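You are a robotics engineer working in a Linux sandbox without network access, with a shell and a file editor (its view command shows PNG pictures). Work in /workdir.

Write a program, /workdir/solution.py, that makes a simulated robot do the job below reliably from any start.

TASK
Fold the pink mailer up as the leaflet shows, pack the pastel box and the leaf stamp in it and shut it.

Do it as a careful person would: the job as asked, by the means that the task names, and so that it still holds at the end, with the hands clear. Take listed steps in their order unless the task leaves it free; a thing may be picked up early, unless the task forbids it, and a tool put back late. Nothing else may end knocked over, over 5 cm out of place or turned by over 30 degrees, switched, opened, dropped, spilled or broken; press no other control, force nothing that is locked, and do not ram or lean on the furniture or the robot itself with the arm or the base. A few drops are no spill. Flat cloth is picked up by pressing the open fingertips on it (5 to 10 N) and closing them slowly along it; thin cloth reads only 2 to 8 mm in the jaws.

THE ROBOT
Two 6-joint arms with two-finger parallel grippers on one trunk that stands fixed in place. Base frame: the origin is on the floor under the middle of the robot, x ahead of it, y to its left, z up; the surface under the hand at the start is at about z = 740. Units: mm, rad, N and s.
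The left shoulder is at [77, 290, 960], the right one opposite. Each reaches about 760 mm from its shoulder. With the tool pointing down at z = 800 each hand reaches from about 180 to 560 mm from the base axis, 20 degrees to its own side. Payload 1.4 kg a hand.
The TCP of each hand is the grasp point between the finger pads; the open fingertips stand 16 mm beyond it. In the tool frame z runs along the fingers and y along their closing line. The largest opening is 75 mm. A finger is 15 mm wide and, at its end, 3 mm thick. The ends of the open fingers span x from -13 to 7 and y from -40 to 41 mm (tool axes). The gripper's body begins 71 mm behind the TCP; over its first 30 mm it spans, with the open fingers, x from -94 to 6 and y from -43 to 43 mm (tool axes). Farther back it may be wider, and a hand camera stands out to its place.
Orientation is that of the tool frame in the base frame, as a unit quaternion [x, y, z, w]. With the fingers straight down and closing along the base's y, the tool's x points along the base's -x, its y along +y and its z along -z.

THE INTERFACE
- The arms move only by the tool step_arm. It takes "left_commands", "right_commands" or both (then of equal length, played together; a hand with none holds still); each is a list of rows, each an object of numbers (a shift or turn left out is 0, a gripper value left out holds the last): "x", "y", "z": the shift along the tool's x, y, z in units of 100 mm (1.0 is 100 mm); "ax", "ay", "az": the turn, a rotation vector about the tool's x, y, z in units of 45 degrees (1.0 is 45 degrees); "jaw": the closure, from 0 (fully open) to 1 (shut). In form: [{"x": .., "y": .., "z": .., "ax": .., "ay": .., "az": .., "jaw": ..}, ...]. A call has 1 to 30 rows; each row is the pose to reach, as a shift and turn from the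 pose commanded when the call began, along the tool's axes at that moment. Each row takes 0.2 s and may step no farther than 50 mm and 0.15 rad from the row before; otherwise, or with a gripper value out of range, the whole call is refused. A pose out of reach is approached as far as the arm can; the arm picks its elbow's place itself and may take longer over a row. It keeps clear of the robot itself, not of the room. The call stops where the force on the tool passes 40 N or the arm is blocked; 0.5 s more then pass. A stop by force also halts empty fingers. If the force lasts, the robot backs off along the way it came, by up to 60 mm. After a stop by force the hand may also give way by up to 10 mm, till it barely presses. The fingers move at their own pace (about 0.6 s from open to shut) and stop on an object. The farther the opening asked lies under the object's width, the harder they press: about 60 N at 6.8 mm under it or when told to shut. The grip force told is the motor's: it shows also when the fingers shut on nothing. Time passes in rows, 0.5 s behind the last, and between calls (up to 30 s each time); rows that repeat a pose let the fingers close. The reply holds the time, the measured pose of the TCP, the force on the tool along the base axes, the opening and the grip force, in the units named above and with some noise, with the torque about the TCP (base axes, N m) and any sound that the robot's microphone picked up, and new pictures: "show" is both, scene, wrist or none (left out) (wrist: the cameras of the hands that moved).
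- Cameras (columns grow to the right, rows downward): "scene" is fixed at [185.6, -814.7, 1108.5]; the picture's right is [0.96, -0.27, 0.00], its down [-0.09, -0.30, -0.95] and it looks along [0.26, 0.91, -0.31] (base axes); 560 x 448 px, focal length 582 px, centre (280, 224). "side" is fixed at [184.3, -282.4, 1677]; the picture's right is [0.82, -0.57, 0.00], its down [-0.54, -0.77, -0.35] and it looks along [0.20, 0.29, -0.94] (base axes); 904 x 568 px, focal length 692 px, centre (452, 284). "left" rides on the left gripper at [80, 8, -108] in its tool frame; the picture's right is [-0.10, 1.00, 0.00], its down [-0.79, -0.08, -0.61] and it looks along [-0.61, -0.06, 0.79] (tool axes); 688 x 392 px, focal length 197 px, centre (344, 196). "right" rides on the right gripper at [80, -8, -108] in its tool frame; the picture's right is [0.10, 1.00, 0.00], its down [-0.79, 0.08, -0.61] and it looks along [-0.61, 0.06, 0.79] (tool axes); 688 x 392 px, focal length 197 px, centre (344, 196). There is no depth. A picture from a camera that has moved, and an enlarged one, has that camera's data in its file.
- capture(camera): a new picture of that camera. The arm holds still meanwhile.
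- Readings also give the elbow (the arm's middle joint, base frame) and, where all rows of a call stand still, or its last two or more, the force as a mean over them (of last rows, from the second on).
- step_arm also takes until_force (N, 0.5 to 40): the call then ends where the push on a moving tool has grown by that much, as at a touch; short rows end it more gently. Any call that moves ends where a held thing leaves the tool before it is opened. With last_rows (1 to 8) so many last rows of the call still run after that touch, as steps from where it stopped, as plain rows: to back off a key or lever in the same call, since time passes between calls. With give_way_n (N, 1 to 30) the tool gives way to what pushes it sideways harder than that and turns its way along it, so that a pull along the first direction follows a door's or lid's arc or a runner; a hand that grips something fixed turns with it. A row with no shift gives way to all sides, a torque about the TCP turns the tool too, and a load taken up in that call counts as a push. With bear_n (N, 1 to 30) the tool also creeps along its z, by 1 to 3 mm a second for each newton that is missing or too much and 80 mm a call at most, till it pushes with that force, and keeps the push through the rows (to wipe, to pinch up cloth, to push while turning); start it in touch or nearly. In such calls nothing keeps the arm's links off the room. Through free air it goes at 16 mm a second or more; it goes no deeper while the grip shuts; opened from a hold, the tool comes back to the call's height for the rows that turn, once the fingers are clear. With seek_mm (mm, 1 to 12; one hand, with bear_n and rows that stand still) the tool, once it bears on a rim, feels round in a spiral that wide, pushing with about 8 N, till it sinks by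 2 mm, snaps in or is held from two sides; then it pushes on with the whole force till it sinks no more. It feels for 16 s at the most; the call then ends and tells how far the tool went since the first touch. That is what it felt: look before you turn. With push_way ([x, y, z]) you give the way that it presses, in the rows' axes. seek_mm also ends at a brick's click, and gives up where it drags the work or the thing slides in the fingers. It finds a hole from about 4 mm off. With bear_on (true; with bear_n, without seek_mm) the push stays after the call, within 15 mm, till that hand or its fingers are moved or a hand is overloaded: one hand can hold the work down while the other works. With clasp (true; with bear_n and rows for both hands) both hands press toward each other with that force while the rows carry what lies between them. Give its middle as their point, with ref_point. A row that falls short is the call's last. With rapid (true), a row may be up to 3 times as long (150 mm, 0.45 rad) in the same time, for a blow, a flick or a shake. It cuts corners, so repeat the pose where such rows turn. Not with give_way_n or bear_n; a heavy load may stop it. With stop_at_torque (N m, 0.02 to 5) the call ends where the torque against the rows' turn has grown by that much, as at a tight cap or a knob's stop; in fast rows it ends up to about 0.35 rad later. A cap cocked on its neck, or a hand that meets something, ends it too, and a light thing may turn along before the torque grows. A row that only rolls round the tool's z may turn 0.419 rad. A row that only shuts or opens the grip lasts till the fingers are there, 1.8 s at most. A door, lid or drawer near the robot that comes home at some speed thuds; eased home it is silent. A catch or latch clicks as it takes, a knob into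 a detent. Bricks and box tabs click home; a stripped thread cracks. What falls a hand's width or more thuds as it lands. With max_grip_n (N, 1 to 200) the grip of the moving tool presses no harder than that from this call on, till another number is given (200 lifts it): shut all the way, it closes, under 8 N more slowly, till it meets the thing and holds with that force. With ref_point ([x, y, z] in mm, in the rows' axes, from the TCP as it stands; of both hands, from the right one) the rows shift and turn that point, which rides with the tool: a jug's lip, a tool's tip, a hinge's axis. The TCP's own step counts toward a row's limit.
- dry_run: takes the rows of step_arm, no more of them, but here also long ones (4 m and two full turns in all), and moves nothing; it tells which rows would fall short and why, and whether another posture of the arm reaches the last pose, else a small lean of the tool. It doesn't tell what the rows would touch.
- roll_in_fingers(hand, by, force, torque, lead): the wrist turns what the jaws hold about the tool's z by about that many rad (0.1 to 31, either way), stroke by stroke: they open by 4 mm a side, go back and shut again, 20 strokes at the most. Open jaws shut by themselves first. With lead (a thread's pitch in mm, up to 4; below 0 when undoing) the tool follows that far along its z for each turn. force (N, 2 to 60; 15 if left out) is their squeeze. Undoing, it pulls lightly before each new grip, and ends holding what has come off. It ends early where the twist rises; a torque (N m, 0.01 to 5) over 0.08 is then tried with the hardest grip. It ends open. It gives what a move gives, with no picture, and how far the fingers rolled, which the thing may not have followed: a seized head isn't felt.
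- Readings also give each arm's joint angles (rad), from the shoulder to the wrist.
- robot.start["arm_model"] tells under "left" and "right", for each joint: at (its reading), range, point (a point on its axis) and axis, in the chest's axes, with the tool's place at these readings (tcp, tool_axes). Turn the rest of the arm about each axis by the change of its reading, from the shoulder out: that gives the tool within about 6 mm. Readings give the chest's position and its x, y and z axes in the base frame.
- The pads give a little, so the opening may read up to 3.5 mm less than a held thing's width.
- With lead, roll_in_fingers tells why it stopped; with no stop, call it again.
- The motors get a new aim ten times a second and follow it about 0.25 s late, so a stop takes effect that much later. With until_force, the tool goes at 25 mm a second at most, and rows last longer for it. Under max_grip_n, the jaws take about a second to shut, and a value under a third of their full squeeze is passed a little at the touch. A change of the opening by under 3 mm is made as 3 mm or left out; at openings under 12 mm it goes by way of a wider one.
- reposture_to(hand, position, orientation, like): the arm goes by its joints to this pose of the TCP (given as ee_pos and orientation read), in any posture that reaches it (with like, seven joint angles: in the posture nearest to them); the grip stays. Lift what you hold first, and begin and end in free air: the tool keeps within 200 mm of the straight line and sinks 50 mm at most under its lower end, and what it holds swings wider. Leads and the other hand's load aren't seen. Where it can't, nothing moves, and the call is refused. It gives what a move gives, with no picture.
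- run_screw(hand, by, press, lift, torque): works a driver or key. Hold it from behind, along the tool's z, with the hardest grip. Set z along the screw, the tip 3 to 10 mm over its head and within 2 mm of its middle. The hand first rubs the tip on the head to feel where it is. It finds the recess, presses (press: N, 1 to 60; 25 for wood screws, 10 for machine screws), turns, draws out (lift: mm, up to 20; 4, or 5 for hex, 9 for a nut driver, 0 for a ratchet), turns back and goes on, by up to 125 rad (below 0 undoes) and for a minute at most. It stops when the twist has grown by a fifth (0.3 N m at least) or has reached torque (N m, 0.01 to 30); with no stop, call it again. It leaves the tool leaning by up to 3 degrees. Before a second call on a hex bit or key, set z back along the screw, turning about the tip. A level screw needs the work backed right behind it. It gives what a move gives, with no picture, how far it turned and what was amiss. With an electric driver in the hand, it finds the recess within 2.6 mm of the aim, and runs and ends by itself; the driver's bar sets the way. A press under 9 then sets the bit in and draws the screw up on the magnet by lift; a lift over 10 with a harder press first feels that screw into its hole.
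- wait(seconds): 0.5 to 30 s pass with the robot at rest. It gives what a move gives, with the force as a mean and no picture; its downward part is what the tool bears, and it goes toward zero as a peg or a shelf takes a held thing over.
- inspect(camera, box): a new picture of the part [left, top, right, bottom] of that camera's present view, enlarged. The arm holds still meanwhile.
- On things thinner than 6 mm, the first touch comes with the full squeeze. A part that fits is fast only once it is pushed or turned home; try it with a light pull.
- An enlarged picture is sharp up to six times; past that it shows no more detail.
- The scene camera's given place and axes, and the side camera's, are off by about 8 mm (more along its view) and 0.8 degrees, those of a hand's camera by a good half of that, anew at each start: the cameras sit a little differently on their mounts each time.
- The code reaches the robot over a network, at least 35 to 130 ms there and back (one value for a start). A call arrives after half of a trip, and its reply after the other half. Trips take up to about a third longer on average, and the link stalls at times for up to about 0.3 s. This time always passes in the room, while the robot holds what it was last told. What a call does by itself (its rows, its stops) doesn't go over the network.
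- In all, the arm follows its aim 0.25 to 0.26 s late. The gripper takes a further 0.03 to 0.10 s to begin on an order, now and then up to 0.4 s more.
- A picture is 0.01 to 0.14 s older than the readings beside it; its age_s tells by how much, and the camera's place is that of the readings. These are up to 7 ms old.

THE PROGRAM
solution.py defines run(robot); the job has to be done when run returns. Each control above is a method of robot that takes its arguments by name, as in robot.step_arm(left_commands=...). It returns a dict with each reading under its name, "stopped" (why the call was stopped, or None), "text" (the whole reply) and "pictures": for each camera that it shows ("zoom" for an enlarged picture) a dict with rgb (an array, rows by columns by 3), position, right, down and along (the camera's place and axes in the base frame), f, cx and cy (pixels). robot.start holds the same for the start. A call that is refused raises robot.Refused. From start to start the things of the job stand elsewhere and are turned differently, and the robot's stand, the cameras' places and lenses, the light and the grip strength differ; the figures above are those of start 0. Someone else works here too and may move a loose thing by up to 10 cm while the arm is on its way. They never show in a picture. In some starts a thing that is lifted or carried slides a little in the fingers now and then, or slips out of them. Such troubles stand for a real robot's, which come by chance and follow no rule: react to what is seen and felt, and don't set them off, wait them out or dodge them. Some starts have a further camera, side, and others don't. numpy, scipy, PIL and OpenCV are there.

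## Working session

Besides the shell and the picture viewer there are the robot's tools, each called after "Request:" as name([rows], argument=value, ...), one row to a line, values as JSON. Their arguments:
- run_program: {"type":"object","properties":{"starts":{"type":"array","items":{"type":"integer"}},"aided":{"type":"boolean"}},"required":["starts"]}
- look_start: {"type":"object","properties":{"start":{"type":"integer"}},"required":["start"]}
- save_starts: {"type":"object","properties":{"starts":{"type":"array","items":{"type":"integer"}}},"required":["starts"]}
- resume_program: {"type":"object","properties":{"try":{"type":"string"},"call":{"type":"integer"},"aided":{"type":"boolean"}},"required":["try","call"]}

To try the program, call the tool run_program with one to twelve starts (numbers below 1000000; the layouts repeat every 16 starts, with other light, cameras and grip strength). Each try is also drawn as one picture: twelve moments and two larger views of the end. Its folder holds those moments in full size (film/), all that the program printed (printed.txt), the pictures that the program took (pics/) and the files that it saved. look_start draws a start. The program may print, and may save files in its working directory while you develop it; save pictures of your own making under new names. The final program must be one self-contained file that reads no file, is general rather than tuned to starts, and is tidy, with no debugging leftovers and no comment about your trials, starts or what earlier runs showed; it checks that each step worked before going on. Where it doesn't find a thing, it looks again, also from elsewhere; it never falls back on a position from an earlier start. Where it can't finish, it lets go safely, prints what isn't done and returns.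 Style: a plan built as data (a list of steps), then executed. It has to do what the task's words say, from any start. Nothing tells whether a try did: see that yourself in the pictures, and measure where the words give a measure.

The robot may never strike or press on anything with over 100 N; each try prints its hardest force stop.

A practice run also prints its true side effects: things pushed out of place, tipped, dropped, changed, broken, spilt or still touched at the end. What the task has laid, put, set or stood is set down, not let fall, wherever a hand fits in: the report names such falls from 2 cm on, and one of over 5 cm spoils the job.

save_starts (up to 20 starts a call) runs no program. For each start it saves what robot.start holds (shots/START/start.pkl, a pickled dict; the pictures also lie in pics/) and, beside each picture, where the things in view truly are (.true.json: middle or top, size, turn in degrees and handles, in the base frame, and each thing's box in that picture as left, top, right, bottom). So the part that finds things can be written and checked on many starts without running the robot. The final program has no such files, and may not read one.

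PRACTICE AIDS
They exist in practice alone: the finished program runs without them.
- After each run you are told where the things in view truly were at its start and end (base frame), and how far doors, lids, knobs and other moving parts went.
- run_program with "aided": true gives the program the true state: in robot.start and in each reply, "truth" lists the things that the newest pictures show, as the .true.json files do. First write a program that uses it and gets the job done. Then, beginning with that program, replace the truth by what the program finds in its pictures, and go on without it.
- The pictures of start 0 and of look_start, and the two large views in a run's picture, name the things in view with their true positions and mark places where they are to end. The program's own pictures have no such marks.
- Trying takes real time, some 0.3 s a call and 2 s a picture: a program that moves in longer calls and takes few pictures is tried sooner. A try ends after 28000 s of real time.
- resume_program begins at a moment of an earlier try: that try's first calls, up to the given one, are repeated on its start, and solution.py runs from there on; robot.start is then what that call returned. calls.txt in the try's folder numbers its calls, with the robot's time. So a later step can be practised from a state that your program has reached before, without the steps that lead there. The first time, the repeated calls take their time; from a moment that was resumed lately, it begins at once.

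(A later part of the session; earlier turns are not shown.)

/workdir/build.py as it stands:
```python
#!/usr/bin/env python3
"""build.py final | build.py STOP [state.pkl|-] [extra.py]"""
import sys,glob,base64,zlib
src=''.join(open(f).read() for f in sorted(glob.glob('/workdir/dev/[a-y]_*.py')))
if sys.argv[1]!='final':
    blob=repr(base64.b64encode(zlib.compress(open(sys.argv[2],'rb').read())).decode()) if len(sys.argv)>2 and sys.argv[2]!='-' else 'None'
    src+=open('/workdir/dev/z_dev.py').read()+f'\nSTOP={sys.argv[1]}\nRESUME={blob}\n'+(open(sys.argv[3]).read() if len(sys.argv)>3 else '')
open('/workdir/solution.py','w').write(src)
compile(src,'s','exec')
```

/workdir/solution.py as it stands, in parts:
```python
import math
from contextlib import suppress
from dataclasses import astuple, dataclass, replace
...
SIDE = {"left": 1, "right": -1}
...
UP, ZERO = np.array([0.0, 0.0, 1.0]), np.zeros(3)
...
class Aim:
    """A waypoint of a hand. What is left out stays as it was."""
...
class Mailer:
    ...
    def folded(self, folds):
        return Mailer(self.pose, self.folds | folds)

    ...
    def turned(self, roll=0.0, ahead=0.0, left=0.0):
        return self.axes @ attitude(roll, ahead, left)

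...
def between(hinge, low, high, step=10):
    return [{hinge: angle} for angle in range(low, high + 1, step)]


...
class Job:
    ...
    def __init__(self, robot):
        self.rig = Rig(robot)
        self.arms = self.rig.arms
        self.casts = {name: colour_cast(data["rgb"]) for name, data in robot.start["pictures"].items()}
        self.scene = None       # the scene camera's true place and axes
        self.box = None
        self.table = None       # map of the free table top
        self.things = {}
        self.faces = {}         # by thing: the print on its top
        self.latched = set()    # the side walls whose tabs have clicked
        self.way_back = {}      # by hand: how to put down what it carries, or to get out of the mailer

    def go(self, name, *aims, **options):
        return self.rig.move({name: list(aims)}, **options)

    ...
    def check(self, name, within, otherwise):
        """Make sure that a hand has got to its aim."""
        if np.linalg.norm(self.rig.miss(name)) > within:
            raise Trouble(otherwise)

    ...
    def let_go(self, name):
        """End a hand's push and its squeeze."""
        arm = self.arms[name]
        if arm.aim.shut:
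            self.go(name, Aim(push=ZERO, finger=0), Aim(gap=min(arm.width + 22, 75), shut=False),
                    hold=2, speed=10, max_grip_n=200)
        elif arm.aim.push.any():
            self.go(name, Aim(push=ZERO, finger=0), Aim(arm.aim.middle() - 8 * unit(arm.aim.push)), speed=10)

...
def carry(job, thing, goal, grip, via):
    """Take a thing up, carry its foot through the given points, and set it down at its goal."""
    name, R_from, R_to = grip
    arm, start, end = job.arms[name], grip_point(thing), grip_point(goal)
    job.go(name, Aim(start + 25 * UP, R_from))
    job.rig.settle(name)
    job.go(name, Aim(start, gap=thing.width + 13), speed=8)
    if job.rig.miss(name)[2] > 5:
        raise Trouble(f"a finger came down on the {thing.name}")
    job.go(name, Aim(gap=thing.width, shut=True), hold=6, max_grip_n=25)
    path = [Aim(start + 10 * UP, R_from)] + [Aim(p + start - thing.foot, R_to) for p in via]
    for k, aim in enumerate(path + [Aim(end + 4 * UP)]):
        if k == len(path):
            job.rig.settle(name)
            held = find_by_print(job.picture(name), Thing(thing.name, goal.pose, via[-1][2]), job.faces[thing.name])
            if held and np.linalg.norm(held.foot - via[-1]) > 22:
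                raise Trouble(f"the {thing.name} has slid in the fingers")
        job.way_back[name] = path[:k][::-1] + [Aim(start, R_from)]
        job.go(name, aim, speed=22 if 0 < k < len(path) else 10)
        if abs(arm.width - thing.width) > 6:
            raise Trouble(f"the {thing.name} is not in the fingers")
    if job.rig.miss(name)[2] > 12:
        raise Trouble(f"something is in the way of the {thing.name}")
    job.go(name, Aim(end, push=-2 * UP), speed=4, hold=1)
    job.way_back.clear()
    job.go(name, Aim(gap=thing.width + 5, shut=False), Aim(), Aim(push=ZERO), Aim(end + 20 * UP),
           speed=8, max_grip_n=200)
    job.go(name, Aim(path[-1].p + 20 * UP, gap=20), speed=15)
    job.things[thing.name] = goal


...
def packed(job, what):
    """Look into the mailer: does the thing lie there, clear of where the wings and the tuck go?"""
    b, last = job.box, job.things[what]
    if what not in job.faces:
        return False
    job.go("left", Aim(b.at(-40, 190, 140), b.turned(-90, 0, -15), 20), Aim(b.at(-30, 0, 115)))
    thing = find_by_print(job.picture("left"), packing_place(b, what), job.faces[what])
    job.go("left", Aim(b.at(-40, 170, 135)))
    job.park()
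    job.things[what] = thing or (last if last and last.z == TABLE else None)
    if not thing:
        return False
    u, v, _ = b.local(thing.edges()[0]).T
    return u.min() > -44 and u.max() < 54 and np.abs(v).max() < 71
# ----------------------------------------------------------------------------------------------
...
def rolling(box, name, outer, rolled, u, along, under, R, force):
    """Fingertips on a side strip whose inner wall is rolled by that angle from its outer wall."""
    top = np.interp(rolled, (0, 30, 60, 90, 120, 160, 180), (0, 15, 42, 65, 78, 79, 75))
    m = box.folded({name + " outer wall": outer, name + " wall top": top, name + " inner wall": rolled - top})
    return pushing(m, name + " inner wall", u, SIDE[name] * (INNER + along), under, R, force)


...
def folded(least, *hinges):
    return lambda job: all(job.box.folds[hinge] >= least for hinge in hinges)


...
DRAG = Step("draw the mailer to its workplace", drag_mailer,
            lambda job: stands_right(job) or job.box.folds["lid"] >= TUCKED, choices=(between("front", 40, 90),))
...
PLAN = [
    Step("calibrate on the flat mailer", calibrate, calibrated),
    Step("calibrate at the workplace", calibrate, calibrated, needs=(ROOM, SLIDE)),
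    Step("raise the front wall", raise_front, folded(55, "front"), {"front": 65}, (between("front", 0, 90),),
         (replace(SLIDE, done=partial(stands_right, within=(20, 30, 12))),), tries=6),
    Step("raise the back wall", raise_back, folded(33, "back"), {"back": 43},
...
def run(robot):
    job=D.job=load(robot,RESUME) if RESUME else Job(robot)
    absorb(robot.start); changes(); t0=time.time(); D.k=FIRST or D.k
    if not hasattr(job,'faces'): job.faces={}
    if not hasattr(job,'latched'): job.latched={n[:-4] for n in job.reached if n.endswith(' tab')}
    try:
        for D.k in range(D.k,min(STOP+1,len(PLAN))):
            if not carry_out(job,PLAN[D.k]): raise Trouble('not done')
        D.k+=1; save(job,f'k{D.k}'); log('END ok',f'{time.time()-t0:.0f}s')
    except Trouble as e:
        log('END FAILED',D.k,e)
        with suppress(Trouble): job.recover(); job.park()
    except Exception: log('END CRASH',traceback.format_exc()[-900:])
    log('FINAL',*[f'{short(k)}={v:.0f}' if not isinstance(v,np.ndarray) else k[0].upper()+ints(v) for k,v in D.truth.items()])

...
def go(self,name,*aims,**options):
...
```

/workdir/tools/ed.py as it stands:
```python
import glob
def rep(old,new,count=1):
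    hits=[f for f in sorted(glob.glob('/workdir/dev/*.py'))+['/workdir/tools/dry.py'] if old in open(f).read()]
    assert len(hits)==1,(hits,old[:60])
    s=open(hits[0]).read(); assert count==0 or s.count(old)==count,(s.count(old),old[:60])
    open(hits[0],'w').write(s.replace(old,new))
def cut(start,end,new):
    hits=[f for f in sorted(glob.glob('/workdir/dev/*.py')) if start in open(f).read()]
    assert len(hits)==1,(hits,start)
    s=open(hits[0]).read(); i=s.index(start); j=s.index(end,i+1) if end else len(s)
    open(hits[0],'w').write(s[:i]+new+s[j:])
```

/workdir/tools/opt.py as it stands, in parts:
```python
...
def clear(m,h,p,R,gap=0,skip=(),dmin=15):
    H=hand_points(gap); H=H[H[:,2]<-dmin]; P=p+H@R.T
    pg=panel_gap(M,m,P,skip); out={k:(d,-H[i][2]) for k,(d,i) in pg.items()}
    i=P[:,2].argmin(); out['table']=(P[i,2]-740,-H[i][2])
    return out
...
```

```bash
cd /workdir; mkdir -p old/v080; cp dev/*.py old/v080/; cat > /tmp/e.py <<'EOF'
import sys; sys.path.insert(0,'/workdir/tools')
from ed import *
rep('''import math
from contextlib''','''"""Fold the pink mailer up, pack the pastel box and the leaf stamp in it, and shut it.

The hands' cameras are first calibrated on the known outline of the flat mailer. From then on a
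model of the mailer, fitted to new pictures after every step, tells where it stands and how far each
crease is folded. PLAN, at the end, lists the steps in the leaflet's order, each with its check.
"""
import math
from contextlib''')
rep('''        self.latched = set() ''','''        self.set_down = set()   # the things that a hand has set down, and not lost on the way
        self.latched = set() ''')
rep('''        if arm.aim.shut:
            self.go(name, Aim(push=ZERO, finger=0), Aim(gap=min''','''        if arm.aim.shut or arm.width > arm.aim.gap + 3:
            self.go(name, Aim(push=ZERO, finger=0), Aim(gap=min''')
rep('''    job.go(name, Aim(gap=thing.width, shut=True), hold=6, max_grip_n=25)
''','''    job.set_down.discard(thing.name)
    job.go(name, Aim(gap=thing.width, shut=True), hold=6, max_grip_n=25)
''')
rep('''    job.way_back.clear()
''','''    job.way_back.clear()
    job.set_down.add(thing.name)
''')
rep('''    return u.min() > -44 and''','''    return what in job.set_down and u.min() > -44 and''')
rep('''    if not hasattr(job,'faces'): job.faces={}''','''    if not hasattr(job,'set_down'): job.set_down=set()''')
EOF
python3 /tmp/e.py; ./build.py final; awk 'length>120{print FILENAME": "FNR": "length}' solution.py; wc solution.py; python3 -m pyflakes solution.py 2>&1 | head
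```

```text
solution.py: 1236: 121
solution.py: 1538: 121
solution.py: 1671: 121
solution.py: 1898: 121
 1951 13052 98506 solution.py
python3.13: No module named pyflakes
```

```bash
cd /workdir; for n in 1236 1538 1671 1898; do sed -n "$((n-1)),$((n+1))p" solution.py; echo; done
```

```text
    x, y, z = local.T
    flare, half = (np.interp(-z, (0, 30, 48, 62, 125), column) for column in ((5, 32, 54, 94, 94), (40, 47, 54, 59, 45)))
    return min(np.max([-flare - x, x - 6, np.abs(y) - half, z], 0).min(),

            break
        job.go(name, Aim(gap=min(arm.width + 30, 75), shut=False), Aim(gap=75, push=ZERO), Aim(), speed=8, max_grip_n=15)
        job.go(name, Aim(pin + b.way(2, 0, 5), leaning(0)), speed=8, max_grip_n=200)

    def at(outer, rolled, along, tilt, force=1.0, under=2.5):
        return rolling(job.box, name, outer, rolled, -16, along, under, job.box.turned(0, 20, -SIDE[name] * tilt), force)
    first = at(0, 0, 85, 52, 0, -8)

    Step("set the front wall upright", set_front, folded(78, "front"), {"front": 86},
         (between("front", 30, 100), between("back", 70, 100), *[between(f"{name} front ear", -20, 0) for name in SIDE]),
         (DRAG,)),
```

```bash
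cd /workdir; cat > /tmp/e.py <<'EOF'
import sys; sys.path.insert(0,'/workdir/tools')
from ed import *
rep('''    flare, half = (np.interp(-z, (0, 30, 48, 62, 125), column) for column in ((5, 32, 54, 94, 94), (40, 47, 54, 59, 45)))
''','''    flare = np.interp(-z, (0, 30, 48, 62, 125), (5, 32, 54, 94, 94))
    half = np.interp(-z, (0, 30, 48, 62, 125), (40, 47, 54, 59, 45))
''')
rep('''Aim(gap=75, push=ZERO), Aim(), speed=8, max_grip_n=15)''','''Aim(gap=75, push=ZERO), Aim(),
               speed=8, max_grip_n=15)''')
rep('''        return rolling(job.box, name, outer, rolled, -16, along, under, job.box.turned(0, 20, -SIDE[name] * tilt), force)
''','''        R = job.box.turned(0, 20, -SIDE[name] * tilt)
        return rolling(job.box, name, outer, rolled, -16, along, under, R, force)
''')
rep('''         (between("front", 30, 100), between("back", 70, 100), *[between(f"{name} front ear", -20, 0) for name in SIDE]),
         (DRAG,)),''','''         (between("front", 30, 100), between("back", 70, 100),
          *[between(f"{name} front ear", -20, 0) for name in SIDE]), (DRAG,)),''')
rep('arm.width > arm.aim.gap + 3:','arm.width > arm.aim.gap + 4:')
EOF
python3 /tmp/e.py; ./build.py final; awk 'length>120{print FILENAME": "FNR": "length}' solution.py; cp solution.py old/final_081.py
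```

```text
(no output)
```

Request:
run_program(starts=[96,97,98,99,100,101,102,103,104,105,106,107])

```text
start 96: the program ran to its end; ended at 1324 s after 566 calls; force stops 0; side effects: none; picture: runs/081_start96/film.png
truly, at the start (base frame, mm): pink mailer middle [389.0, -2.0, 741.0], turned -70.0 degrees; pastel box middle [403.0, 214.0, 749.0], turned 124.0 degrees; pink mailer inside top [392.0, 0.0, 743.0], turned -70.0 degrees; leaf stamp middle [378.0, -318.0, 749.0], turned -18.0 degrees; yellow t-shirt middle [422.0, -623.0, 762.0], its own corners (two of the hem, then the upper outer ends) [[371.0, -630.0, 745.0], [390.0, -621.0, 742.0], [460.0, -680.0, 741.0], [338.0, -545.0, 741.0]], the middle of its top edge [470.0, -579.0, 742.0], 22% lying open; pink mailer left outer wall middle [348.0, 110.0, 741.0], turned to -0.0 degrees (shut 90.0, open 0.0); pink mailer left wall top middle [336.0, 142.0, 741.0], turned to 0.0 degrees (shut 90.0, open 0.0); pink mailer left front ear middle [276.0, 72.0, 741.0], turned to -0.0 degrees (shut 90.0, open 0.0); pink mailer left inner wall middle [325.0, 173.0, 741.0], turned to 0.0 degrees (shut 90.0, open 0.0); pink mailer left back ear middle [427.0, 127.0, 741.0], turned to 0.0 degrees (shut 90.0, open 0.0); pink mailer front wall middle [312.0, -30.0, 741.0], turned to 0.0 degrees (shut 90.0, open 0.0); pink mailer back wall middle [466.0, 27.0, 741.0], turned to -0.0 degrees (shut 90.0, open 0.0); pink mailer left lid wing middle [507.0, 147.0, 741.0], turned to 0.0 degrees (shut 90.0, open 0.0); pink mailer lid middle [541.0, 54.0, 741.0], turned to -0.0 degrees (shut 90.0, open 0.0); pink mailer right front ear middle [350.0, -130.0, 741.0], turned to -0.0 degrees (shut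 90.0, open 0.0); pink mailer right outer wall middle [430.0, -113.0, 741.0], turned to -0.0 degrees (shut 90.0, open 0.0)
truly, at the end (base frame, mm): pink mailer middle [353.0, 6.0, 741.0], turned -90.0 degrees; pastel box middle [351.0, 16.0, 752.0], turned 91.0 degrees; pink mailer inside top [357.0, 6.0, 743.0], turned -90.0 degrees; leaf stamp middle [349.0, -5.0, 770.0], turned 90.0 degrees; pink mailer right wall top middle [354.0, -79.0, 802.0], turned to 93.9 degrees (shut 90.0, open 0.0); pink mailer left wall top middle [353.0, 91.0, 802.0], turned to 93.9 degrees (shut 90.0, open 0.0); pink mailer right outer wall middle [354.0, -83.0, 772.0], turned to 89.6 degrees (shut 90.0, open 0.0); pink mailer left outer wall middle [353.0, 94.0, 772.0], turned to 89.6 degrees (shut 90.0, open 0.0); pink mailer right front ear middle [324.0, -79.0, 771.0], turned to 89.4 degrees (shut 90.0, open 0.0); pink mailer left front ear middle [324.0, 91.0, 771.0], turned to 89.4 degrees (shut 90.0, open 0.0); pink mailer right inner wall middle [354.0, -76.0, 772.0], turned to 85.4 degrees (shut 90.0, open 0.0); pink mailer left inner wall middle [353.0, 87.0, 772.0], turned to 85.4 degrees (shut 90.0, open 0.0); pink mailer left lid wing middle [354.0, 82.0, 778.0], turned to 92.5 degrees (shut 90.0, open 0.0); pink mailer right lid wing middle [355.0, -70.0, 778.0], turned to 93.0 degrees (shut 90.0, open 0.0); pink mailer right back ear middle [382.0, -79.0, 770.0], turned to 89.5 degrees (shut 90.0, open 0.0); pink mailer left back ear middle [382.0, 91.0, 770.0], turned to 89.5 degrees (shut 90.0, open 0.0)
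truly, parts that move: pink mailer left outer wall turns from 90 (shut) to 0 (open) degrees: -0 at the start, -0.2 to 90.4 on the way, 89.6 at the end; pink mailer left wall top turns from 90 (shut) to 0 (open) degrees: 0 at the start, 0 to 99.1 on the way, 93.9 at the end; pink mailer left front ear turns from 90 (shut) to 0 (open) degrees: -0 at the start, -27.8 to 157.5 on the way, 89.4 at the end; pink mailer left inner wall turns from 90 (shut) to 0 (open) degrees: 0 at the start, -0.1 to 110.3 on the way, 85.4 at the end; pink mailer left back ear turns from 90 (shut) to 0 (open) degrees: 0 at the start, -27.8 to 152.3 on the way, 89.5 at the end; pink mailer front wall turns from 90 (shut) to 0 (open) degrees: 0 at the start, 0 to 148.6 on the way, 89.2 at the end; pink mailer back wall turns from 90 (shut) to 0 (open) degrees: -0 at the start, -0.1 to 148.3 on the way, 91.2 at the end; pink mailer left lid wing turns from 90 (shut) to 0 (open) degrees: 0 at the start, 0 to 164.3 on the way, 92.5 at the end
The mailer is folded, packed and shut.

start 97: the program ran to its end; ended at 1212 s after 521 calls; force stops 0; side effects: none; picture: runs/081_start97/film.png
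truly, at the start (base frame, mm): pink mailer middle [324.0, -104.0, 741.0], turned -112.0 degrees; pastel box middle [292.0, 233.0, 749.0], turned -56.0 degrees; pink mailer inside top [327.0, -105.0, 743.0], turned -112.0 degrees; leaf stamp middle [366.0, -348.0, 749.0], turned -19.0 degrees; pink mailer left front ear middle [290.0, 27.0, 741.0], turned to -0.0 degrees (shut 90.0, open 0.0); pink mailer right outer wall middle [278.0, -214.0, 741.0], turned to -0.0 degrees (shut 90.0, open 0.0); pink mailer right back ear middle [357.0, -234.0, 741.0], turned to 0.0 degrees (shut 90.0, open 0.0); pink mailer right wall top middle [265.0, -245.0, 741.0], turned to -0.0 degrees (shut 90.0, open 0.0); pink mailer right inner wall middle [253.0, -275.0, 741.0], turned to -0.0 degrees (shut 90.0, open 0.0); pink mailer left outer wall middle [369.0, 6.0, 741.0], turned to -0.0 degrees (shut 90.0, open 0.0); pink mailer left wall top middle [382.0, 38.0, 741.0], turned to -0.0 degrees (shut 90.0, open 0.0); pink mailer left inner wall middle [395.0, 68.0, 741.0], turned to -0.0 degrees (shut 90.0, open 0.0); pink mailer front wall middle [248.0, -72.0, 741.0], turned to 0.0 degrees (shut 90.0, open 0.0); pink mailer right front ear middle [208.0, -172.0, 741.0], turned to -0.0 degrees (shut 90.0, open 0.0); pink mailer right lid wing middle [436.0, -257.0, 741.0], turned to 0.0 degrees (shut 90.0, open 0.0); pink mailer back wall middle [400.0, -135.0, 741.0], turned to -0.0 degrees (shut 90.0, open 0.0)
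truly, at the end (base frame, mm): pink mailer middle [366.0, -1.0, 741.0], turned -89.0 degrees; pastel box middle [362.0, 9.0, 752.0], turned -90.0 degrees; pink mailer inside top [370.0, -1.0, 743.0], turned -89.0 degrees; leaf stamp middle [364.0, -11.0, 770.0], turned 91.0 degrees; pink mailer left wall top middle [365.0, 84.0, 802.0], turned to 94.1 degrees (shut 90.0, open 0.0); pink mailer right wall top middle [366.0, -86.0, 802.0], turned to 94.1 degrees (shut 90.0, open 0.0); pink mailer left outer wall middle [365.0, 88.0, 772.0], turned to 89.6 degrees (shut 90.0, open 0.0); pink mailer right outer wall middle [366.0, -90.0, 772.0], turned to 89.6 degrees (shut 90.0, open 0.0); pink mailer left front ear middle [335.0, 84.0, 771.0], turned to 89.4 degrees (shut 90.0, open 0.0); pink mailer right front ear middle [337.0, -86.0, 771.0], turned to 89.4 degrees (shut 90.0, open 0.0); pink mailer left inner wall middle [365.0, 80.0, 772.0], turned to 85.2 degrees (shut 90.0, open 0.0); pink mailer right inner wall middle [366.0, -82.0, 772.0], turned to 85.2 degrees (shut 90.0, open 0.0); pink mailer left lid wing middle [366.0, 74.0, 779.0], turned to 95.3 degrees (shut 90.0, open 0.0); pink mailer right lid wing middle [367.0, -76.0, 778.0], turned to 94.3 degrees (shut 90.0, open 0.0); pink mailer left back ear middle [393.0, 84.0, 770.0], turned to 89.5 degrees (shut 90.0, open 0.0); pink mailer right back ear middle [395.0, -86.0, 770.0], turned to 89.5 degrees (shut 90.0, open 0.0)
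truly, parts that move: pink mailer left front ear turns from 90 (shut) to 0 (open) degrees: -0 at the start, -29.2 to 157.9 on the way, 89.4 at the end; pink mailer right outer wall turns from 90 (shut) to 0 (open) degrees: -0 at the start, -0.2 to 90.4 on the way, 89.6 at the end; pink mailer right back ear turns from 90 (shut) to 0 (open) degrees: 0 at the start, -29 to 153.9 on the way, 89.5 at the end; pink mailer right wall top turns from 90 (shut) to 0 (open) degrees: -0 at the start, -0 to 99.4 on the way, 94.1 at the end; pink mailer right inner wall turns from 90 (shut) to 0 (open) degrees: -0 at the start, -0 to 105.9 on the way, 85.2 at the end; pink mailer left outer wall turns from 90 (shut) to 0 (open) degrees: -0 at the start, -0.2 to 90.4 on the way, 89.6 at the end; pink mailer left wall top turns from 90 (shut) to 0 (open) degrees: -0 at the start, -0 to 98.9 on the way, 94.1 at the end; pink mailer left inner wall turns from 90 (shut) to 0 (open) degrees: -0 at the start, -0 to 106.9 on the way, 85.2 at the end
The mailer is folded, packed and shut.

start 98: the program ran to its end; ended at 1258 s after 536 calls; force stops 0; side effects: none; picture: runs/081_start98/film.png
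truly, at the start (base frame, mm): pink mailer middle [435.0, -46.0, 741.0], turned -65.0 degrees; pastel box middle [500.0, 301.0, 749.0], turned -116.0 degrees; pink mailer inside top [439.0, -45.0, 743.0], turned -65.0 degrees; leaf stamp middle [542.0, -297.0, 749.0], turned -4.0 degrees; pink mailer left wall top middle [371.0, 93.0, 741.0], turned to -0.0 degrees (shut 90.0, open 0.0); pink mailer left inner wall middle [358.0, 123.0, 741.0], turned to -0.0 degrees (shut 90.0, open 0.0); pink mailer left outer wall middle [385.0, 62.0, 741.0], turned to -0.0 degrees (shut 90.0, open 0.0); pink mailer left front ear middle [317.0, 18.0, 741.0], turned to -0.0 degrees (shut 90.0, open 0.0); pink mailer left back ear middle [463.0, 85.0, 741.0], turned to 0.0 degrees (shut 90.0, open 0.0); pink mailer front wall middle [361.0, -80.0, 741.0], turned to 0.0 degrees (shut 90.0, open 0.0); pink mailer back wall middle [510.0, -12.0, 741.0], turned to -0.0 degrees (shut 90.0, open 0.0); pink mailer left lid wing middle [541.0, 111.0, 741.0], turned to 0.0 degrees (shut 90.0, open 0.0); pink mailer lid middle [583.0, 21.0, 741.0], turned to -0.0 degrees (shut 90.0, open 0.0); pink mailer right front ear middle [406.0, -178.0, 741.0], turned to -0.0 degrees (shut 90.0, open 0.0); pink mailer right outer wall middle [485.0, -155.0, 741.0], turned to -0.0 degrees (shut 90.0, open 0.0); yellow t-shirt middle [522.0, -573.0, 762.0], its own corners (two of the hem, then the upper outer ends) [[471.0, -580.0, 745.0], [490.0, -571.0, 742.0], [560.0, -630.0, 741.0], [438.0, -495.0, 741.0]], the middle of its top edge [570.0, -529.0, 742.0], 22% lying open
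truly, at the end (base frame, mm): pink mailer middle [363.0, -3.0, 741.0], turned -90.0 degrees; pastel box middle [363.0, 8.0, 752.0], turned -90.0 degrees; pink mailer inside top [367.0, -3.0, 743.0], turned -90.0 degrees; leaf stamp middle [361.0, -13.0, 770.0], turned 90.0 degrees; pink mailer left wall top middle [364.0, 83.0, 802.0], turned to 94.1 degrees (shut 90.0, open 0.0); pink mailer right wall top middle [363.0, -88.0, 802.0], turned to 93.8 degrees (shut 90.0, open 0.0); pink mailer left outer wall middle [364.0, 86.0, 772.0], turned to 89.6 degrees (shut 90.0, open 0.0); pink mailer right outer wall middle [363.0, -91.0, 772.0], turned to 89.6 degrees (shut 90.0, open 0.0); pink mailer left front ear middle [335.0, 83.0, 771.0], turned to 89.4 degrees (shut 90.0, open 0.0); pink mailer right front ear middle [334.0, -88.0, 771.0], turned to 89.4 degrees (shut 90.0, open 0.0); pink mailer left inner wall middle [364.0, 79.0, 772.0], turned to 85.2 degrees (shut 90.0, open 0.0); pink mailer right inner wall middle [363.0, -84.0, 772.0], turned to 85.5 degrees (shut 90.0, open 0.0); pink mailer left lid wing middle [365.0, 72.0, 779.0], turned to 95.6 degrees (shut 90.0, open 0.0); pink mailer right lid wing middle [364.0, -77.0, 779.0], turned to 95.5 degrees (shut 90.0, open 0.0); pink mailer left back ear middle [392.0, 82.0, 770.0], turned to 89.5 degrees (shut 90.0, open 0.0); pink mailer right back ear middle [391.0, -88.0, 770.0], turned to 89.5 degrees (shut 90.0, open 0.0)
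truly, parts that move: pink mailer left wall top turns from 90 (shut) to 0 (open) degrees: -0 at the start, -0 to 98.7 on the way, 94.1 at the end; pink mailer left inner wall turns from 90 (shut) to 0 (open) degrees: -0 at the start, -0.1 to 109.7 on the way, 85.2 at the end; pink mailer left outer wall turns from 90 (shut) to 0 (open) degrees: -0 at the start, -0.2 to 90.4 on the way, 89.6 at the end; pink mailer left front ear turns from 90 (shut) to 0 (open) degrees: -0 at the start, -28.1 to 157.1 on the way, 89.4 at the end; pink mailer left back ear turns from 90 (shut) to 0 (open) degrees: 0 at the start, -28.2 to 154.9 on the way, 89.5 at the end; pink mailer front wall turns from 90 (shut) to 0 (open) degrees: 0 at the start, 0 to 148.7 on the way, 89.2 at the end; pink mailer back wall turns from 90 (shut) to 0 (open) degrees: -0 at the start, -0.2 to 148.5 on the way, 91.2 at the end; pink mailer left lid wing turns from 90 (shut) to 0 (open) degrees: 0 at the start, 0 to 169.9 on the way, 95.6 at the end
The mailer is folded, packed and shut.

start 99: the program ran to its end; ended at 1241 s after 522 calls; force stops 0; side effects: none; picture: runs/081_start99/film.png
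truly, at the start (base frame, mm): pink mailer middle [375.0, -65.0, 741.0], turned -95.0 degrees; pastel box middle [371.0, 290.0, 749.0], turned -29.0 degrees; pink mailer inside top [379.0, -66.0, 743.0], turned -95.0 degrees; leaf stamp middle [412.0, -328.0, 749.0], turned -77.0 degrees; pink mailer left front ear middle [303.0, 48.0, 741.0], turned to -0.0 degrees (shut 90.0, open 0.0); pink mailer front wall middle [293.0, -59.0, 741.0], turned to 0.0 degrees (shut 90.0, open 0.0); pink mailer left outer wall middle [384.0, 53.0, 741.0], turned to -0.0 degrees (shut 90.0, open 0.0); pink mailer left wall top middle [387.0, 87.0, 741.0], turned to -0.0 degrees (shut 90.0, open 0.0); pink mailer left inner wall middle [389.0, 120.0, 741.0], turned to -0.0 degrees (shut 90.0, open 0.0); pink mailer left back ear middle [463.0, 35.0, 741.0], turned to 0.0 degrees (shut 90.0, open 0.0); pink mailer right front ear middle [286.0, -166.0, 741.0], turned to -0.0 degrees (shut 90.0, open 0.0); pink mailer back wall middle [457.0, -72.0, 741.0], turned to -0.0 degrees (shut 90.0, open 0.0); pink mailer right outer wall middle [365.0, -184.0, 741.0], turned to -0.0 degrees (shut 90.0, open 0.0); pink mailer left lid wing middle [544.0, 21.0, 741.0], turned to 0.0 degrees (shut 90.0, open 0.0); pink mailer right wall top middle [363.0, -218.0, 741.0], turned to -0.0 degrees (shut 90.0, open 0.0); yellow t-shirt middle [472.0, -573.0, 762.0], its own corners (two of the hem, then the upper outer ends) [[421.0, -580.0, 745.0], [440.0, -571.0, 742.0], [510.0, -630.0, 741.0], [388.0, -495.0, 741.0]], the middle of its top edge [520.0, -529.0, 742.0], 22% lying open
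truly, at the end (base frame, mm): pink mailer middle [362.0, -2.0, 741.0], turned -88.0 degrees; pink mailer inside top [366.0, -2.0, 743.0], turned -88.0 degrees; leaf stamp middle [358.0, -14.0, 770.0], turned -88.0 degrees; pink mailer left wall top middle [359.0, 83.0, 802.0], turned to 94.4 degrees (shut 90.0, open 0.0); pink mailer right wall top middle [365.0, -87.0, 802.0], turned to 93.5 degrees (shut 90.0, open 0.0); pink mailer left outer wall middle [359.0, 86.0, 772.0], turned to 89.6 degrees (shut 90.0, open 0.0); pink mailer left front ear middle [329.0, 82.0, 771.0], turned to 89.4 degrees (shut 90.0, open 0.0); pink mailer right front ear middle [335.0, -88.0, 771.0], turned to 89.4 degrees (shut 90.0, open 0.0); pink mailer right outer wall middle [365.0, -91.0, 772.0], turned to 89.6 degrees (shut 90.0, open 0.0); pink mailer left inner wall middle [359.0, 79.0, 772.0], turned to 84.9 degrees (shut 90.0, open 0.0); pink mailer left lid wing middle [360.0, 74.0, 779.0], turned to 93.3 degrees (shut 90.0, open 0.0); pink mailer right inner wall middle [365.0, -84.0, 772.0], turned to 85.8 degrees (shut 90.0, open 0.0); pink mailer left back ear middle [387.0, 84.0, 770.0], turned to 89.5 degrees (shut 90.0, open 0.0); pink mailer right lid wing middle [365.0, -77.0, 779.0], turned to 95.5 degrees (shut 90.0, open 0.0); pink mailer right back ear middle [393.0, -86.0, 770.0], turned to 89.5 degrees (shut 90.0, open 0.0); pink mailer lid middle [362.0, -2.0, 801.0], turned to 90.8 degrees (shut 90.0, open 0.0)
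truly, parts that move: pink mailer left front ear turns from 90 (shut) to 0 (open) degrees: -0 at the start, -27.8 to 159.9 on the way, 89.4 at the end; pink mailer front wall turns from 90 (shut) to 0 (open) degrees: 0 at the start, 0 to 148.6 on the way, 89.2 at the end; pink mailer left outer wall turns from 90 (shut) to 0 (open) degrees: -0 at the start, -0.2 to 90.4 on the way, 89.6 at the end; pink mailer left wall top turns from 90 (shut) to 0 (open) degrees: -0 at the start, -0 to 98.4 on the way, 94.4 at the end; pink mailer left inner wall turns from 90 (shut) to 0 (open) degrees: -0 at the start, -0.1 to 106.6 on the way, 84.9 at the end; pink mailer left back ear turns from 90 (shut) to 0 (open) degrees: 0 at the start, -27.8 to 154.2 on the way, 89.5 at the end; pink mailer right front ear turns from 90 (shut) to 0 (open) degrees: -0 at the start, -27.8 to 156.2 on the way, 89.4 at the end; pink mailer back wall turns from 90 (shut) to 0 (open) degrees: -0 at the start, -0.1 to 147.9 on the way, 91.2 at the end
The mailer is folded, packed and shut.

start 100: the program ran to its end; ended at 1143 s after 499 calls; force stops 3, the hardest at 40 N; side effects: none; picture: runs/081_start100/film.png
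truly, at the start (base frame, mm): pink mailer middle [253.0, -47.0, 741.0], turned -113.0 degrees; pastel box middle [300.0, 261.0, 749.0], turned -157.0 degrees; pink mailer inside top [257.0, -49.0, 743.0], turned -113.0 degrees; leaf stamp middle [315.0, -364.0, 749.0], turned 52.0 degrees; pink mailer left front ear middle [221.0, 83.0, 741.0], turned to -0.0 degrees (shut 90.0, open 0.0); pink mailer left outer wall middle [300.0, 62.0, 741.0], turned to -0.0 degrees (shut 90.0, open 0.0); pink mailer left wall top middle [313.0, 93.0, 741.0], turned to -0.0 degrees (shut 90.0, open 0.0); pink mailer right back ear middle [285.0, -178.0, 741.0], turned to 0.0 degrees (shut 90.0, open 0.0); pink mailer left inner wall middle [326.0, 124.0, 741.0], turned to -0.0 degrees (shut 90.0, open 0.0); pink mailer right outer wall middle [206.0, -157.0, 741.0], turned to -0.0 degrees (shut 90.0, open 0.0); pink mailer right lid wing middle [363.0, -202.0, 741.0], turned to 0.0 degrees (shut 90.0, open 0.0); pink mailer right wall top middle [193.0, -188.0, 741.0], turned to -0.0 degrees (shut 90.0, open 0.0); pink mailer back wall middle [329.0, -79.0, 741.0], turned to -0.0 degrees (shut 90.0, open 0.0); pink mailer right inner wall middle [180.0, -218.0, 741.0], turned to -0.0 degrees (shut 90.0, open 0.0); pink mailer left back ear middle [369.0, 20.0, 741.0], turned to 0.0 degrees (shut 90.0, open 0.0); pink mailer front wall middle [178.0, -15.0, 741.0], turned to 0.0 degrees (shut 90.0, open 0.0)
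truly, at the end (base frame, mm): pink mailer middle [405.0, 4.0, 741.0], turned -95.0 degrees; pastel box middle [528.0, 272.0, 749.0], turned 88.0 degrees; pink mailer inside top [409.0, 3.0, 743.0], turned -95.0 degrees; leaf stamp middle [315.0, -364.0, 749.0], turned 52.0 degrees; pink mailer left inner wall middle [415.0, 135.0, 813.0], turned to 61.9 degrees (shut 90.0, open 0.0); pink mailer left wall top middle [416.0, 141.0, 782.0], turned to 6.8 degrees (shut 90.0, open 0.0); pink mailer right inner wall middle [389.0, -182.0, 742.0], turned to -0.0 degrees (shut 90.0, open 0.0); pink mailer right lid wing middle [467.0, -101.0, 851.0], turned to 0.3 degrees (shut 90.0, open 0.0); pink mailer left lid wing middle [483.0, 97.0, 851.0], turned to 0.3 degrees (shut 90.0, open 0.0); pink mailer left front ear middle [378.0, 97.0, 774.0], turned to 75.4 degrees (shut 90.0, open 0.0); pink mailer right wall top middle [392.0, -149.0, 742.0], turned to -0.0 degrees (shut 90.0, open 0.0); pink mailer left outer wall middle [414.0, 115.0, 761.0], turned to 39.0 degrees (shut 90.0, open 0.0); pink mailer right front ear middle [364.0, -80.0, 774.0], turned to 86.2 degrees (shut 90.0, open 0.0); pink mailer right outer wall middle [395.0, -115.0, 742.0], turned to 0.6 degrees (shut 90.0, open 0.0); pink mailer left back ear middle [446.0, 87.0, 774.0], turned to 84.9 degrees (shut 90.0, open 0.0); pink mailer right back ear middle [432.0, -86.0, 774.0], turned to 85.2 degrees (shut 90.0, open 0.0)
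truly, parts that move: pink mailer left front ear turns from 90 (shut) to 0 (open) degrees: -0 at the start, -28.2 to 158.2 on the way, 75.4 at the end; pink mailer left outer wall turns from 90 (shut) to 0 (open) degrees: -0 at the start, -0.2 to 90.4 on the way, 39 at the end; pink mailer left wall top turns from 90 (shut) to 0 (open) degrees: -0 at the start, -10.2 to 99.2 on the way, 6.8 at the end; pink mailer right back ear turns from 90 (shut) to 0 (open) degrees: 0 at the start, -32.2 to 154.8 on the way, 85.2 at the end; pink mailer left inner wall turns from 90 (shut) to 0 (open) degrees: -0 at the start, -0 to 105.5 on the way, 61.9 at the end; pink mailer right outer wall turns from 90 (shut) to 0 (open) degrees: -0 at the start, -0.2 to 1.8 on the way, 0.6 at the end; pink mailer right lid wing turns from 90 (shut) to 0 (open) degrees: 0 at the start, 0 to 0.4 on the way, 0.3 at the end; pink mailer right wall top turns from 90 (shut) to 0 (open) degrees: -0 at the start, -0.1 to 1.6 on the way, -0 at the end
roll the left side wall over its ears: stopped in row 6 (right hand): the force on the tool passed its limit at 40 N (the readings are from after the stop); the commanded pose is now the measured one
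draw the mailer to its workplace: the front wall is not in the fingers
draw the mailer to its workplace: the front wall is not in the fingers
roll the left side wall over its ears: stopped in row 8 (right hand): the arm was blocked; the commanded pose is now the measured one
roll the left side wall over its ears: stopped in row 4 (right hand): the force on the tool passed its limit at 40 N (the readings are from after the stop) (hand on the other arm); the commanded pose is now the measured one
roll the left side wall over its ears: stopped in row 4 (right hand): the force on the tool passed its limit at 40 N (the readings are from after the stop) (hand on the other arm); the commanded pose is now the measured one
Stopped: it was not possible to roll the left side wall over its ears. Not done: roll the left side wall over its ears; roll the right side wall over its ears; fold the left wing; fold the right wing; fold the tuck flap; pack the pastel box; pack the leaf stamp; shut the lid.

start 101: the program ran to its end; ended at 378 s after 226 calls; force stops 0; side effects: none; picture: runs/081_start101/film.png
truly, at the start (base frame, mm): pink mailer middle [475.0, 0.0, 741.0], turned -54.0 degrees; pastel box middle [535.0, 397.0, 749.0], turned -69.0 degrees; pink mailer inside top [478.0, 2.0, 743.0], turned -54.0 degrees; leaf stamp middle [515.0, -195.0, 749.0], turned -39.0 degrees; pink mailer left inner wall middle [365.0, 150.0, 741.0], turned to -0.0 degrees (shut 90.0, open 0.0); pink mailer left wall top middle [384.0, 123.0, 741.0], turned to -0.0 degrees (shut 90.0, open 0.0); pink mailer left outer wall middle [404.0, 96.0, 741.0], turned to -0.0 degrees (shut 90.0, open 0.0); pink mailer left front ear middle [346.0, 39.0, 741.0],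 turned to -0.0 degrees (shut 90.0, open 0.0); pink mailer left back ear middle [476.0, 134.0, 741.0], turned to 0.0 degrees (shut 90.0, open 0.0); yellow t-shirt middle [572.0, -473.0, 762.0], its own corners (two of the hem, then the upper outer ends) [[521.0, -480.0, 745.0], [540.0, -471.0, 742.0], [610.0, -530.0, 741.0], [488.0, -395.0, 741.0]], the middle of its top edge [620.0, -429.0, 742.0], 22% lying open; pink mailer front wall middle [409.0, -49.0, 741.0], turned to 0.0 degrees (shut 90.0, open 0.0); pink mailer left lid wing middle [547.0, 176.0, 741.0], turned to 0.0 degrees (shut 90.0, open 0.0); pink mailer back wall middle [541.0, 49.0, 741.0], turned to -0.0 degrees (shut 90.0, open 0.0); pink mailer lid middle [606.0, 96.0, 741.0], turned to -0.0 degrees (shut 90.0, open 0.0); pink mailer right front ear middle [473.0, -134.0, 741.0], turned to -0.0 degrees (shut 90.0, open 0.0)
truly, at the end (base frame, mm): pink mailer middle [468.0, -7.0, 742.0], turned -90.0 degrees; pastel box middle [535.0, 397.0, 749.0], turned -69.0 degrees; pink mailer inside top [472.0, -7.0, 743.0], turned -90.0 degrees; leaf stamp middle [422.0, -371.0, 749.0], turned -1.0 degrees; pink mailer front wall middle [387.0, -7.0, 747.0], turned to 9.9 degrees (shut 90.0, open 0.0); pink mailer left front ear middle [388.0, 100.0, 746.0], turned to 0.1 degrees (shut 90.0, open 0.0); pink mailer left outer wall middle [468.0, 112.0, 742.0], turned to 0.1 degrees (shut 90.0, open 0.0); pink mailer left wall top middle [468.0, 145.0, 742.0], turned to 0.2 degrees (shut 90.0, open 0.0); pink mailer right inner wall middle [468.0, -193.0, 742.0], turned to -0.0 degrees (shut 90.0, open 0.0); pink mailer left inner wall middle [468.0, 178.0, 742.0], turned to -0.0 degrees (shut 90.0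, open 0.0); pink mailer right wall top middle [468.0, -160.0, 742.0], turned to 0.2 degrees (shut 90.0, open 0.0); pink mailer left back ear middle [549.0, 100.0, 742.0], turned to 0.0 degrees (shut 90.0, open 0.0); pink mailer back wall middle [550.0, -8.0, 742.0], turned to -0.1 degrees (shut 90.0, open 0.0); pink mailer right front ear middle [388.0, -115.0, 746.0], turned to 0.1 degrees (shut 90.0, open 0.0); pink mailer right outer wall middle [468.0, -126.0, 742.0], turned to 0.1 degrees (shut 90.0, open 0.0); pink mailer right back ear middle [549.0, -115.0, 742.0], turned to 0.0 degrees (shut 90.0, open 0.0)
truly, parts that move: pink mailer left inner wall turns from 90 (shut) to 0 (open) degrees: -0 at the start, -0 to -0 on the way, -0 at the end; pink mailer left wall top turns from 90 (shut) to 0 (open) degrees: -0 at the start, -0 to 0.2 on the way, 0.2 at the end; pink mailer left outer wall turns from 90 (shut) to 0 (open) degrees: -0 at the start, -0 to 0.2 on the way, 0.1 at the end; pink mailer left front ear turns from 90 (shut) to 0 (open) degrees: -0 at the start, -0 to 0.1 on the way, 0.1 at the end; pink mailer left back ear turns from 90 (shut) to 0 (open) degrees: 0 at the start, 0 to 0.1 on the way, 0 at the end; pink mailer front wall turns from 90 (shut) to 0 (open) degrees: 0 at the start, 0 to 24.1 on the way, 9.9 at the end; pink mailer left lid wing turns from 90 (shut) to 0 (open) degrees: 0 at the start, 0 to 0 on the way, 0 at the end; pink mailer back wall turns from 90 (shut) to 0 (open) degrees: -0 at the start, -0.1 to -0 on the way, -0.1 at the end
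make room: the leaf stamp is not in the fingers
raise the front wall: stopped in row 9 (left hand): the held thing left the tool; the commanded pose is now the measured one
raise the front wall: the left hand cannot reach [439.  77. 821.]
Stopped: the left hand cannot reach [439.  77. 821.]. Not done: raise the front wall; raise the back wall; set the back wall upright; set the front wall upright; fold the right ears in; fold the left ears in; square the front and back walls; roll the left side wall over its ears; roll the right side wall over its ears; fold the left wing; fold the right wing; fold the tuck flap; pack the pastel box; pack the leaf stamp; shut the lid.

start 102: the program ran to its end; ended at 1255 s after 525 calls; force stops 0; side effects: none; picture: runs/081_start102/film.png
truly, at the start (base frame, mm): pink mailer middle [271.0, -161.0, 741.0], turned -129.0 degrees; pastel box middle [322.0, 187.0, 749.0], turned -80.0 degrees; pink mailer inside top [274.0, -164.0, 743.0], turned -129.0 degrees; leaf stamp middle [374.0, -430.0, 749.0], turned -163.0 degrees; pink mailer left front ear middle [274.0, -27.0, 741.0], turned to -0.0 degrees (shut 90.0, open 0.0); pink mailer left outer wall middle [345.0, -68.0, 741.0], turned to -0.0 degrees (shut 90.0, open 0.0); pink mailer left wall top middle [366.0, -42.0, 741.0], turned to -0.0 degrees (shut 90.0, open 0.0); pink mailer front wall middle [207.0, -110.0, 741.0], turned to 0.0 degrees (shut 90.0, open 0.0); pink mailer left inner wall middle [386.0, -16.0, 741.0], turned to -0.0 degrees (shut 90.0, open 0.0); yellow t-shirt middle [372.0, -673.0, 762.0], its own corners (two of the hem, then the upper outer ends) [[321.0, -680.0, 745.0], [340.0, -671.0, 742.0], [410.0, -730.0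, 741.0], [288.0, -595.0, 741.0]], the middle of its top edge [420.0, -629.0, 742.0], 22% lying open; pink mailer left back ear middle [401.0, -127.0, 741.0], turned to 0.0 degrees (shut 90.0, open 0.0); pink mailer back wall middle [335.0, -212.0, 741.0], turned to -0.0 degrees (shut 90.0, open 0.0); pink mailer right front ear middle [141.0, -195.0, 741.0], turned to -0.0 degrees (shut 90.0, open 0.0); pink mailer right outer wall middle [196.0, -254.0, 741.0], turned to -0.0 degrees (shut 90.0, open 0.0); pink mailer left lid wing middle [460.0, -185.0, 741.0], turned to 0.0 degrees (shut 90.0, open 0.0); pink mailer right back ear middle [267.0, -296.0, 741.0], turned to 0.0 degrees (shut 90.0, open 0.0)
truly, at the end (base frame, mm): pink mailer middle [350.0, 8.0, 741.0], turned -88.0 degrees; pastel box middle [346.0, 14.0, 752.0], turned -88.0 degrees; pink mailer inside top [354.0, 8.0, 743.0], turned -88.0 degrees; leaf stamp middle [346.0, -5.0, 770.0], turned -88.0 degrees; pink mailer left wall top middle [347.0, 93.0, 802.0], turned to 94.1 degrees (shut 90.0, open 0.0); pink mailer right wall top middle [352.0, -77.0, 802.0], turned to 93.8 degrees (shut 90.0, open 0.0); pink mailer left outer wall middle [347.0, 96.0, 772.0], turned to 89.6 degrees (shut 90.0, open 0.0); pink mailer left front ear middle [318.0, 92.0, 771.0], turned to 89.4 degrees (shut 90.0, open 0.0); pink mailer right outer wall middle [352.0, -81.0, 772.0], turned to 89.6 degrees (shut 90.0, open 0.0); pink mailer right front ear middle [323.0, -78.0, 771.0], turned to 89.4 degrees (shut 90.0, open 0.0); pink mailer left inner wall middle [347.0, 89.0, 772.0], turned to 85.2 degrees (shut 90.0, open 0.0); pink mailer left lid wing middle [349.0, 84.0, 778.0], turned to 92.4 degrees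 (shut 90.0, open 0.0); pink mailer right inner wall middle [352.0, -73.0, 772.0], turned to 85.6 degrees (shut 90.0, open 0.0); pink mailer right lid wing middle [353.0, -67.0, 778.0], turned to 95.0 degrees (shut 90.0, open 0.0); pink mailer left back ear middle [376.0, 94.0, 770.0], turned to 89.5 degrees (shut 90.0, open 0.0); pink mailer right back ear middle [380.0, -76.0, 770.0], turned to 89.5 degrees (shut 90.0, open 0.0)
truly, parts that move: pink mailer left front ear turns from 90 (shut) to 0 (open) degrees: -0 at the start, -28.5 to 158.7 on the way, 89.4 at the end; pink mailer left outer wall turns from 90 (shut) to 0 (open) degrees: -0 at the start, -0.2 to 90.4 on the way, 89.6 at the end; pink mailer left wall top turns from 90 (shut) to 0 (open) degrees: -0 at the start, -0 to 99.1 on the way, 94.1 at the end; pink mailer front wall turns from 90 (shut) to 0 (open) degrees: 0 at the start, 0 to 148.8 on the way, 89.2 at the end; pink mailer left inner wall turns from 90 (shut) to 0 (open) degrees: -0 at the start, -0.1 to 109.7 on the way, 85.2 at the end; pink mailer left back ear turns from 90 (shut) to 0 (open) degrees: 0 at the start, -27.9 to 151.2 on the way, 89.5 at the end; pink mailer back wall turns from 90 (shut) to 0 (open) degrees: -0 at the start, -0.1 to 148.4 on the way, 91.2 at the end; pink mailer right front ear turns from 90 (shut) to 0 (open) degrees: -0 at the start, -28.5 to 157.2 on the way, 89.4 at the end
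The mailer is folded, packed and shut.

start 103: the program ran to its end; ended at 1177 s after 489 calls; force stops 0; side effects: none; picture: runs/081_start103/film.png
truly, at the start (base frame, mm): pink mailer middle [358.0, -120.0, 741.0], turned -117.0 degrees; pastel box middle [412.0, 232.0, 749.0], turned 66.0 degrees; pink mailer inside top [362.0, -122.0, 743.0], turned -117.0 degrees; leaf stamp middle [380.0, -402.0, 749.0], turned -27.0 degrees; pink mailer left front ear middle [336.0, 13.0, 741.0], turned to -0.0 degrees (shut 90.0, open 0.0); pink mailer front wall middle [286.0, -82.0, 741.0], turned to 0.0 degrees (shut 90.0, open 0.0); pink mailer left outer wall middle [413.0, -14.0, 741.0], turned to -0.0 degrees (shut 90.0, open 0.0); pink mailer left wall top middle [428.0, 16.0, 741.0], turned to -0.0 degrees (shut 90.0, open 0.0); pink mailer left inner wall middle [444.0, 45.0, 741.0], turned to -0.0 degrees (shut 90.0, open 0.0); pink mailer left back ear middle [479.0, -62.0, 741.0], turned to 0.0 degrees (shut 90.0, open 0.0); pink mailer right front ear middle [237.0, -178.0, 741.0], turned to -0.0 degrees (shut 90.0, open 0.0); pink mailer back wall middle [431.0, -158.0, 741.0], turned to -0.0 degrees (shut 90.0, open 0.0); yellow t-shirt middle [422.0, -623.0, 762.0], its own corners (two of the hem, then the upper outer ends) [[371.0, -630.0, 745.0], [390.0, -621.0, 742.0], [460.0, -680.0, 741.0], [338.0, -545.0, 741.0]], the middle of its top edge [470.0, -579.0, 742.0], 22% lying open; pink mailer right outer wall middle [303.0, -225.0, 741.0], turned to -0.0 degrees (shut 90.0, open 0.0); pink mailer right inner wall middle [272.0, -285.0, 741.0], turned to -0.0 degrees (shut 90.0, open 0.0); pink mailer right wall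 top middle [288.0, -255.0, 741.0], turned to -0.0 degrees (shut 90.0, open 0.0)
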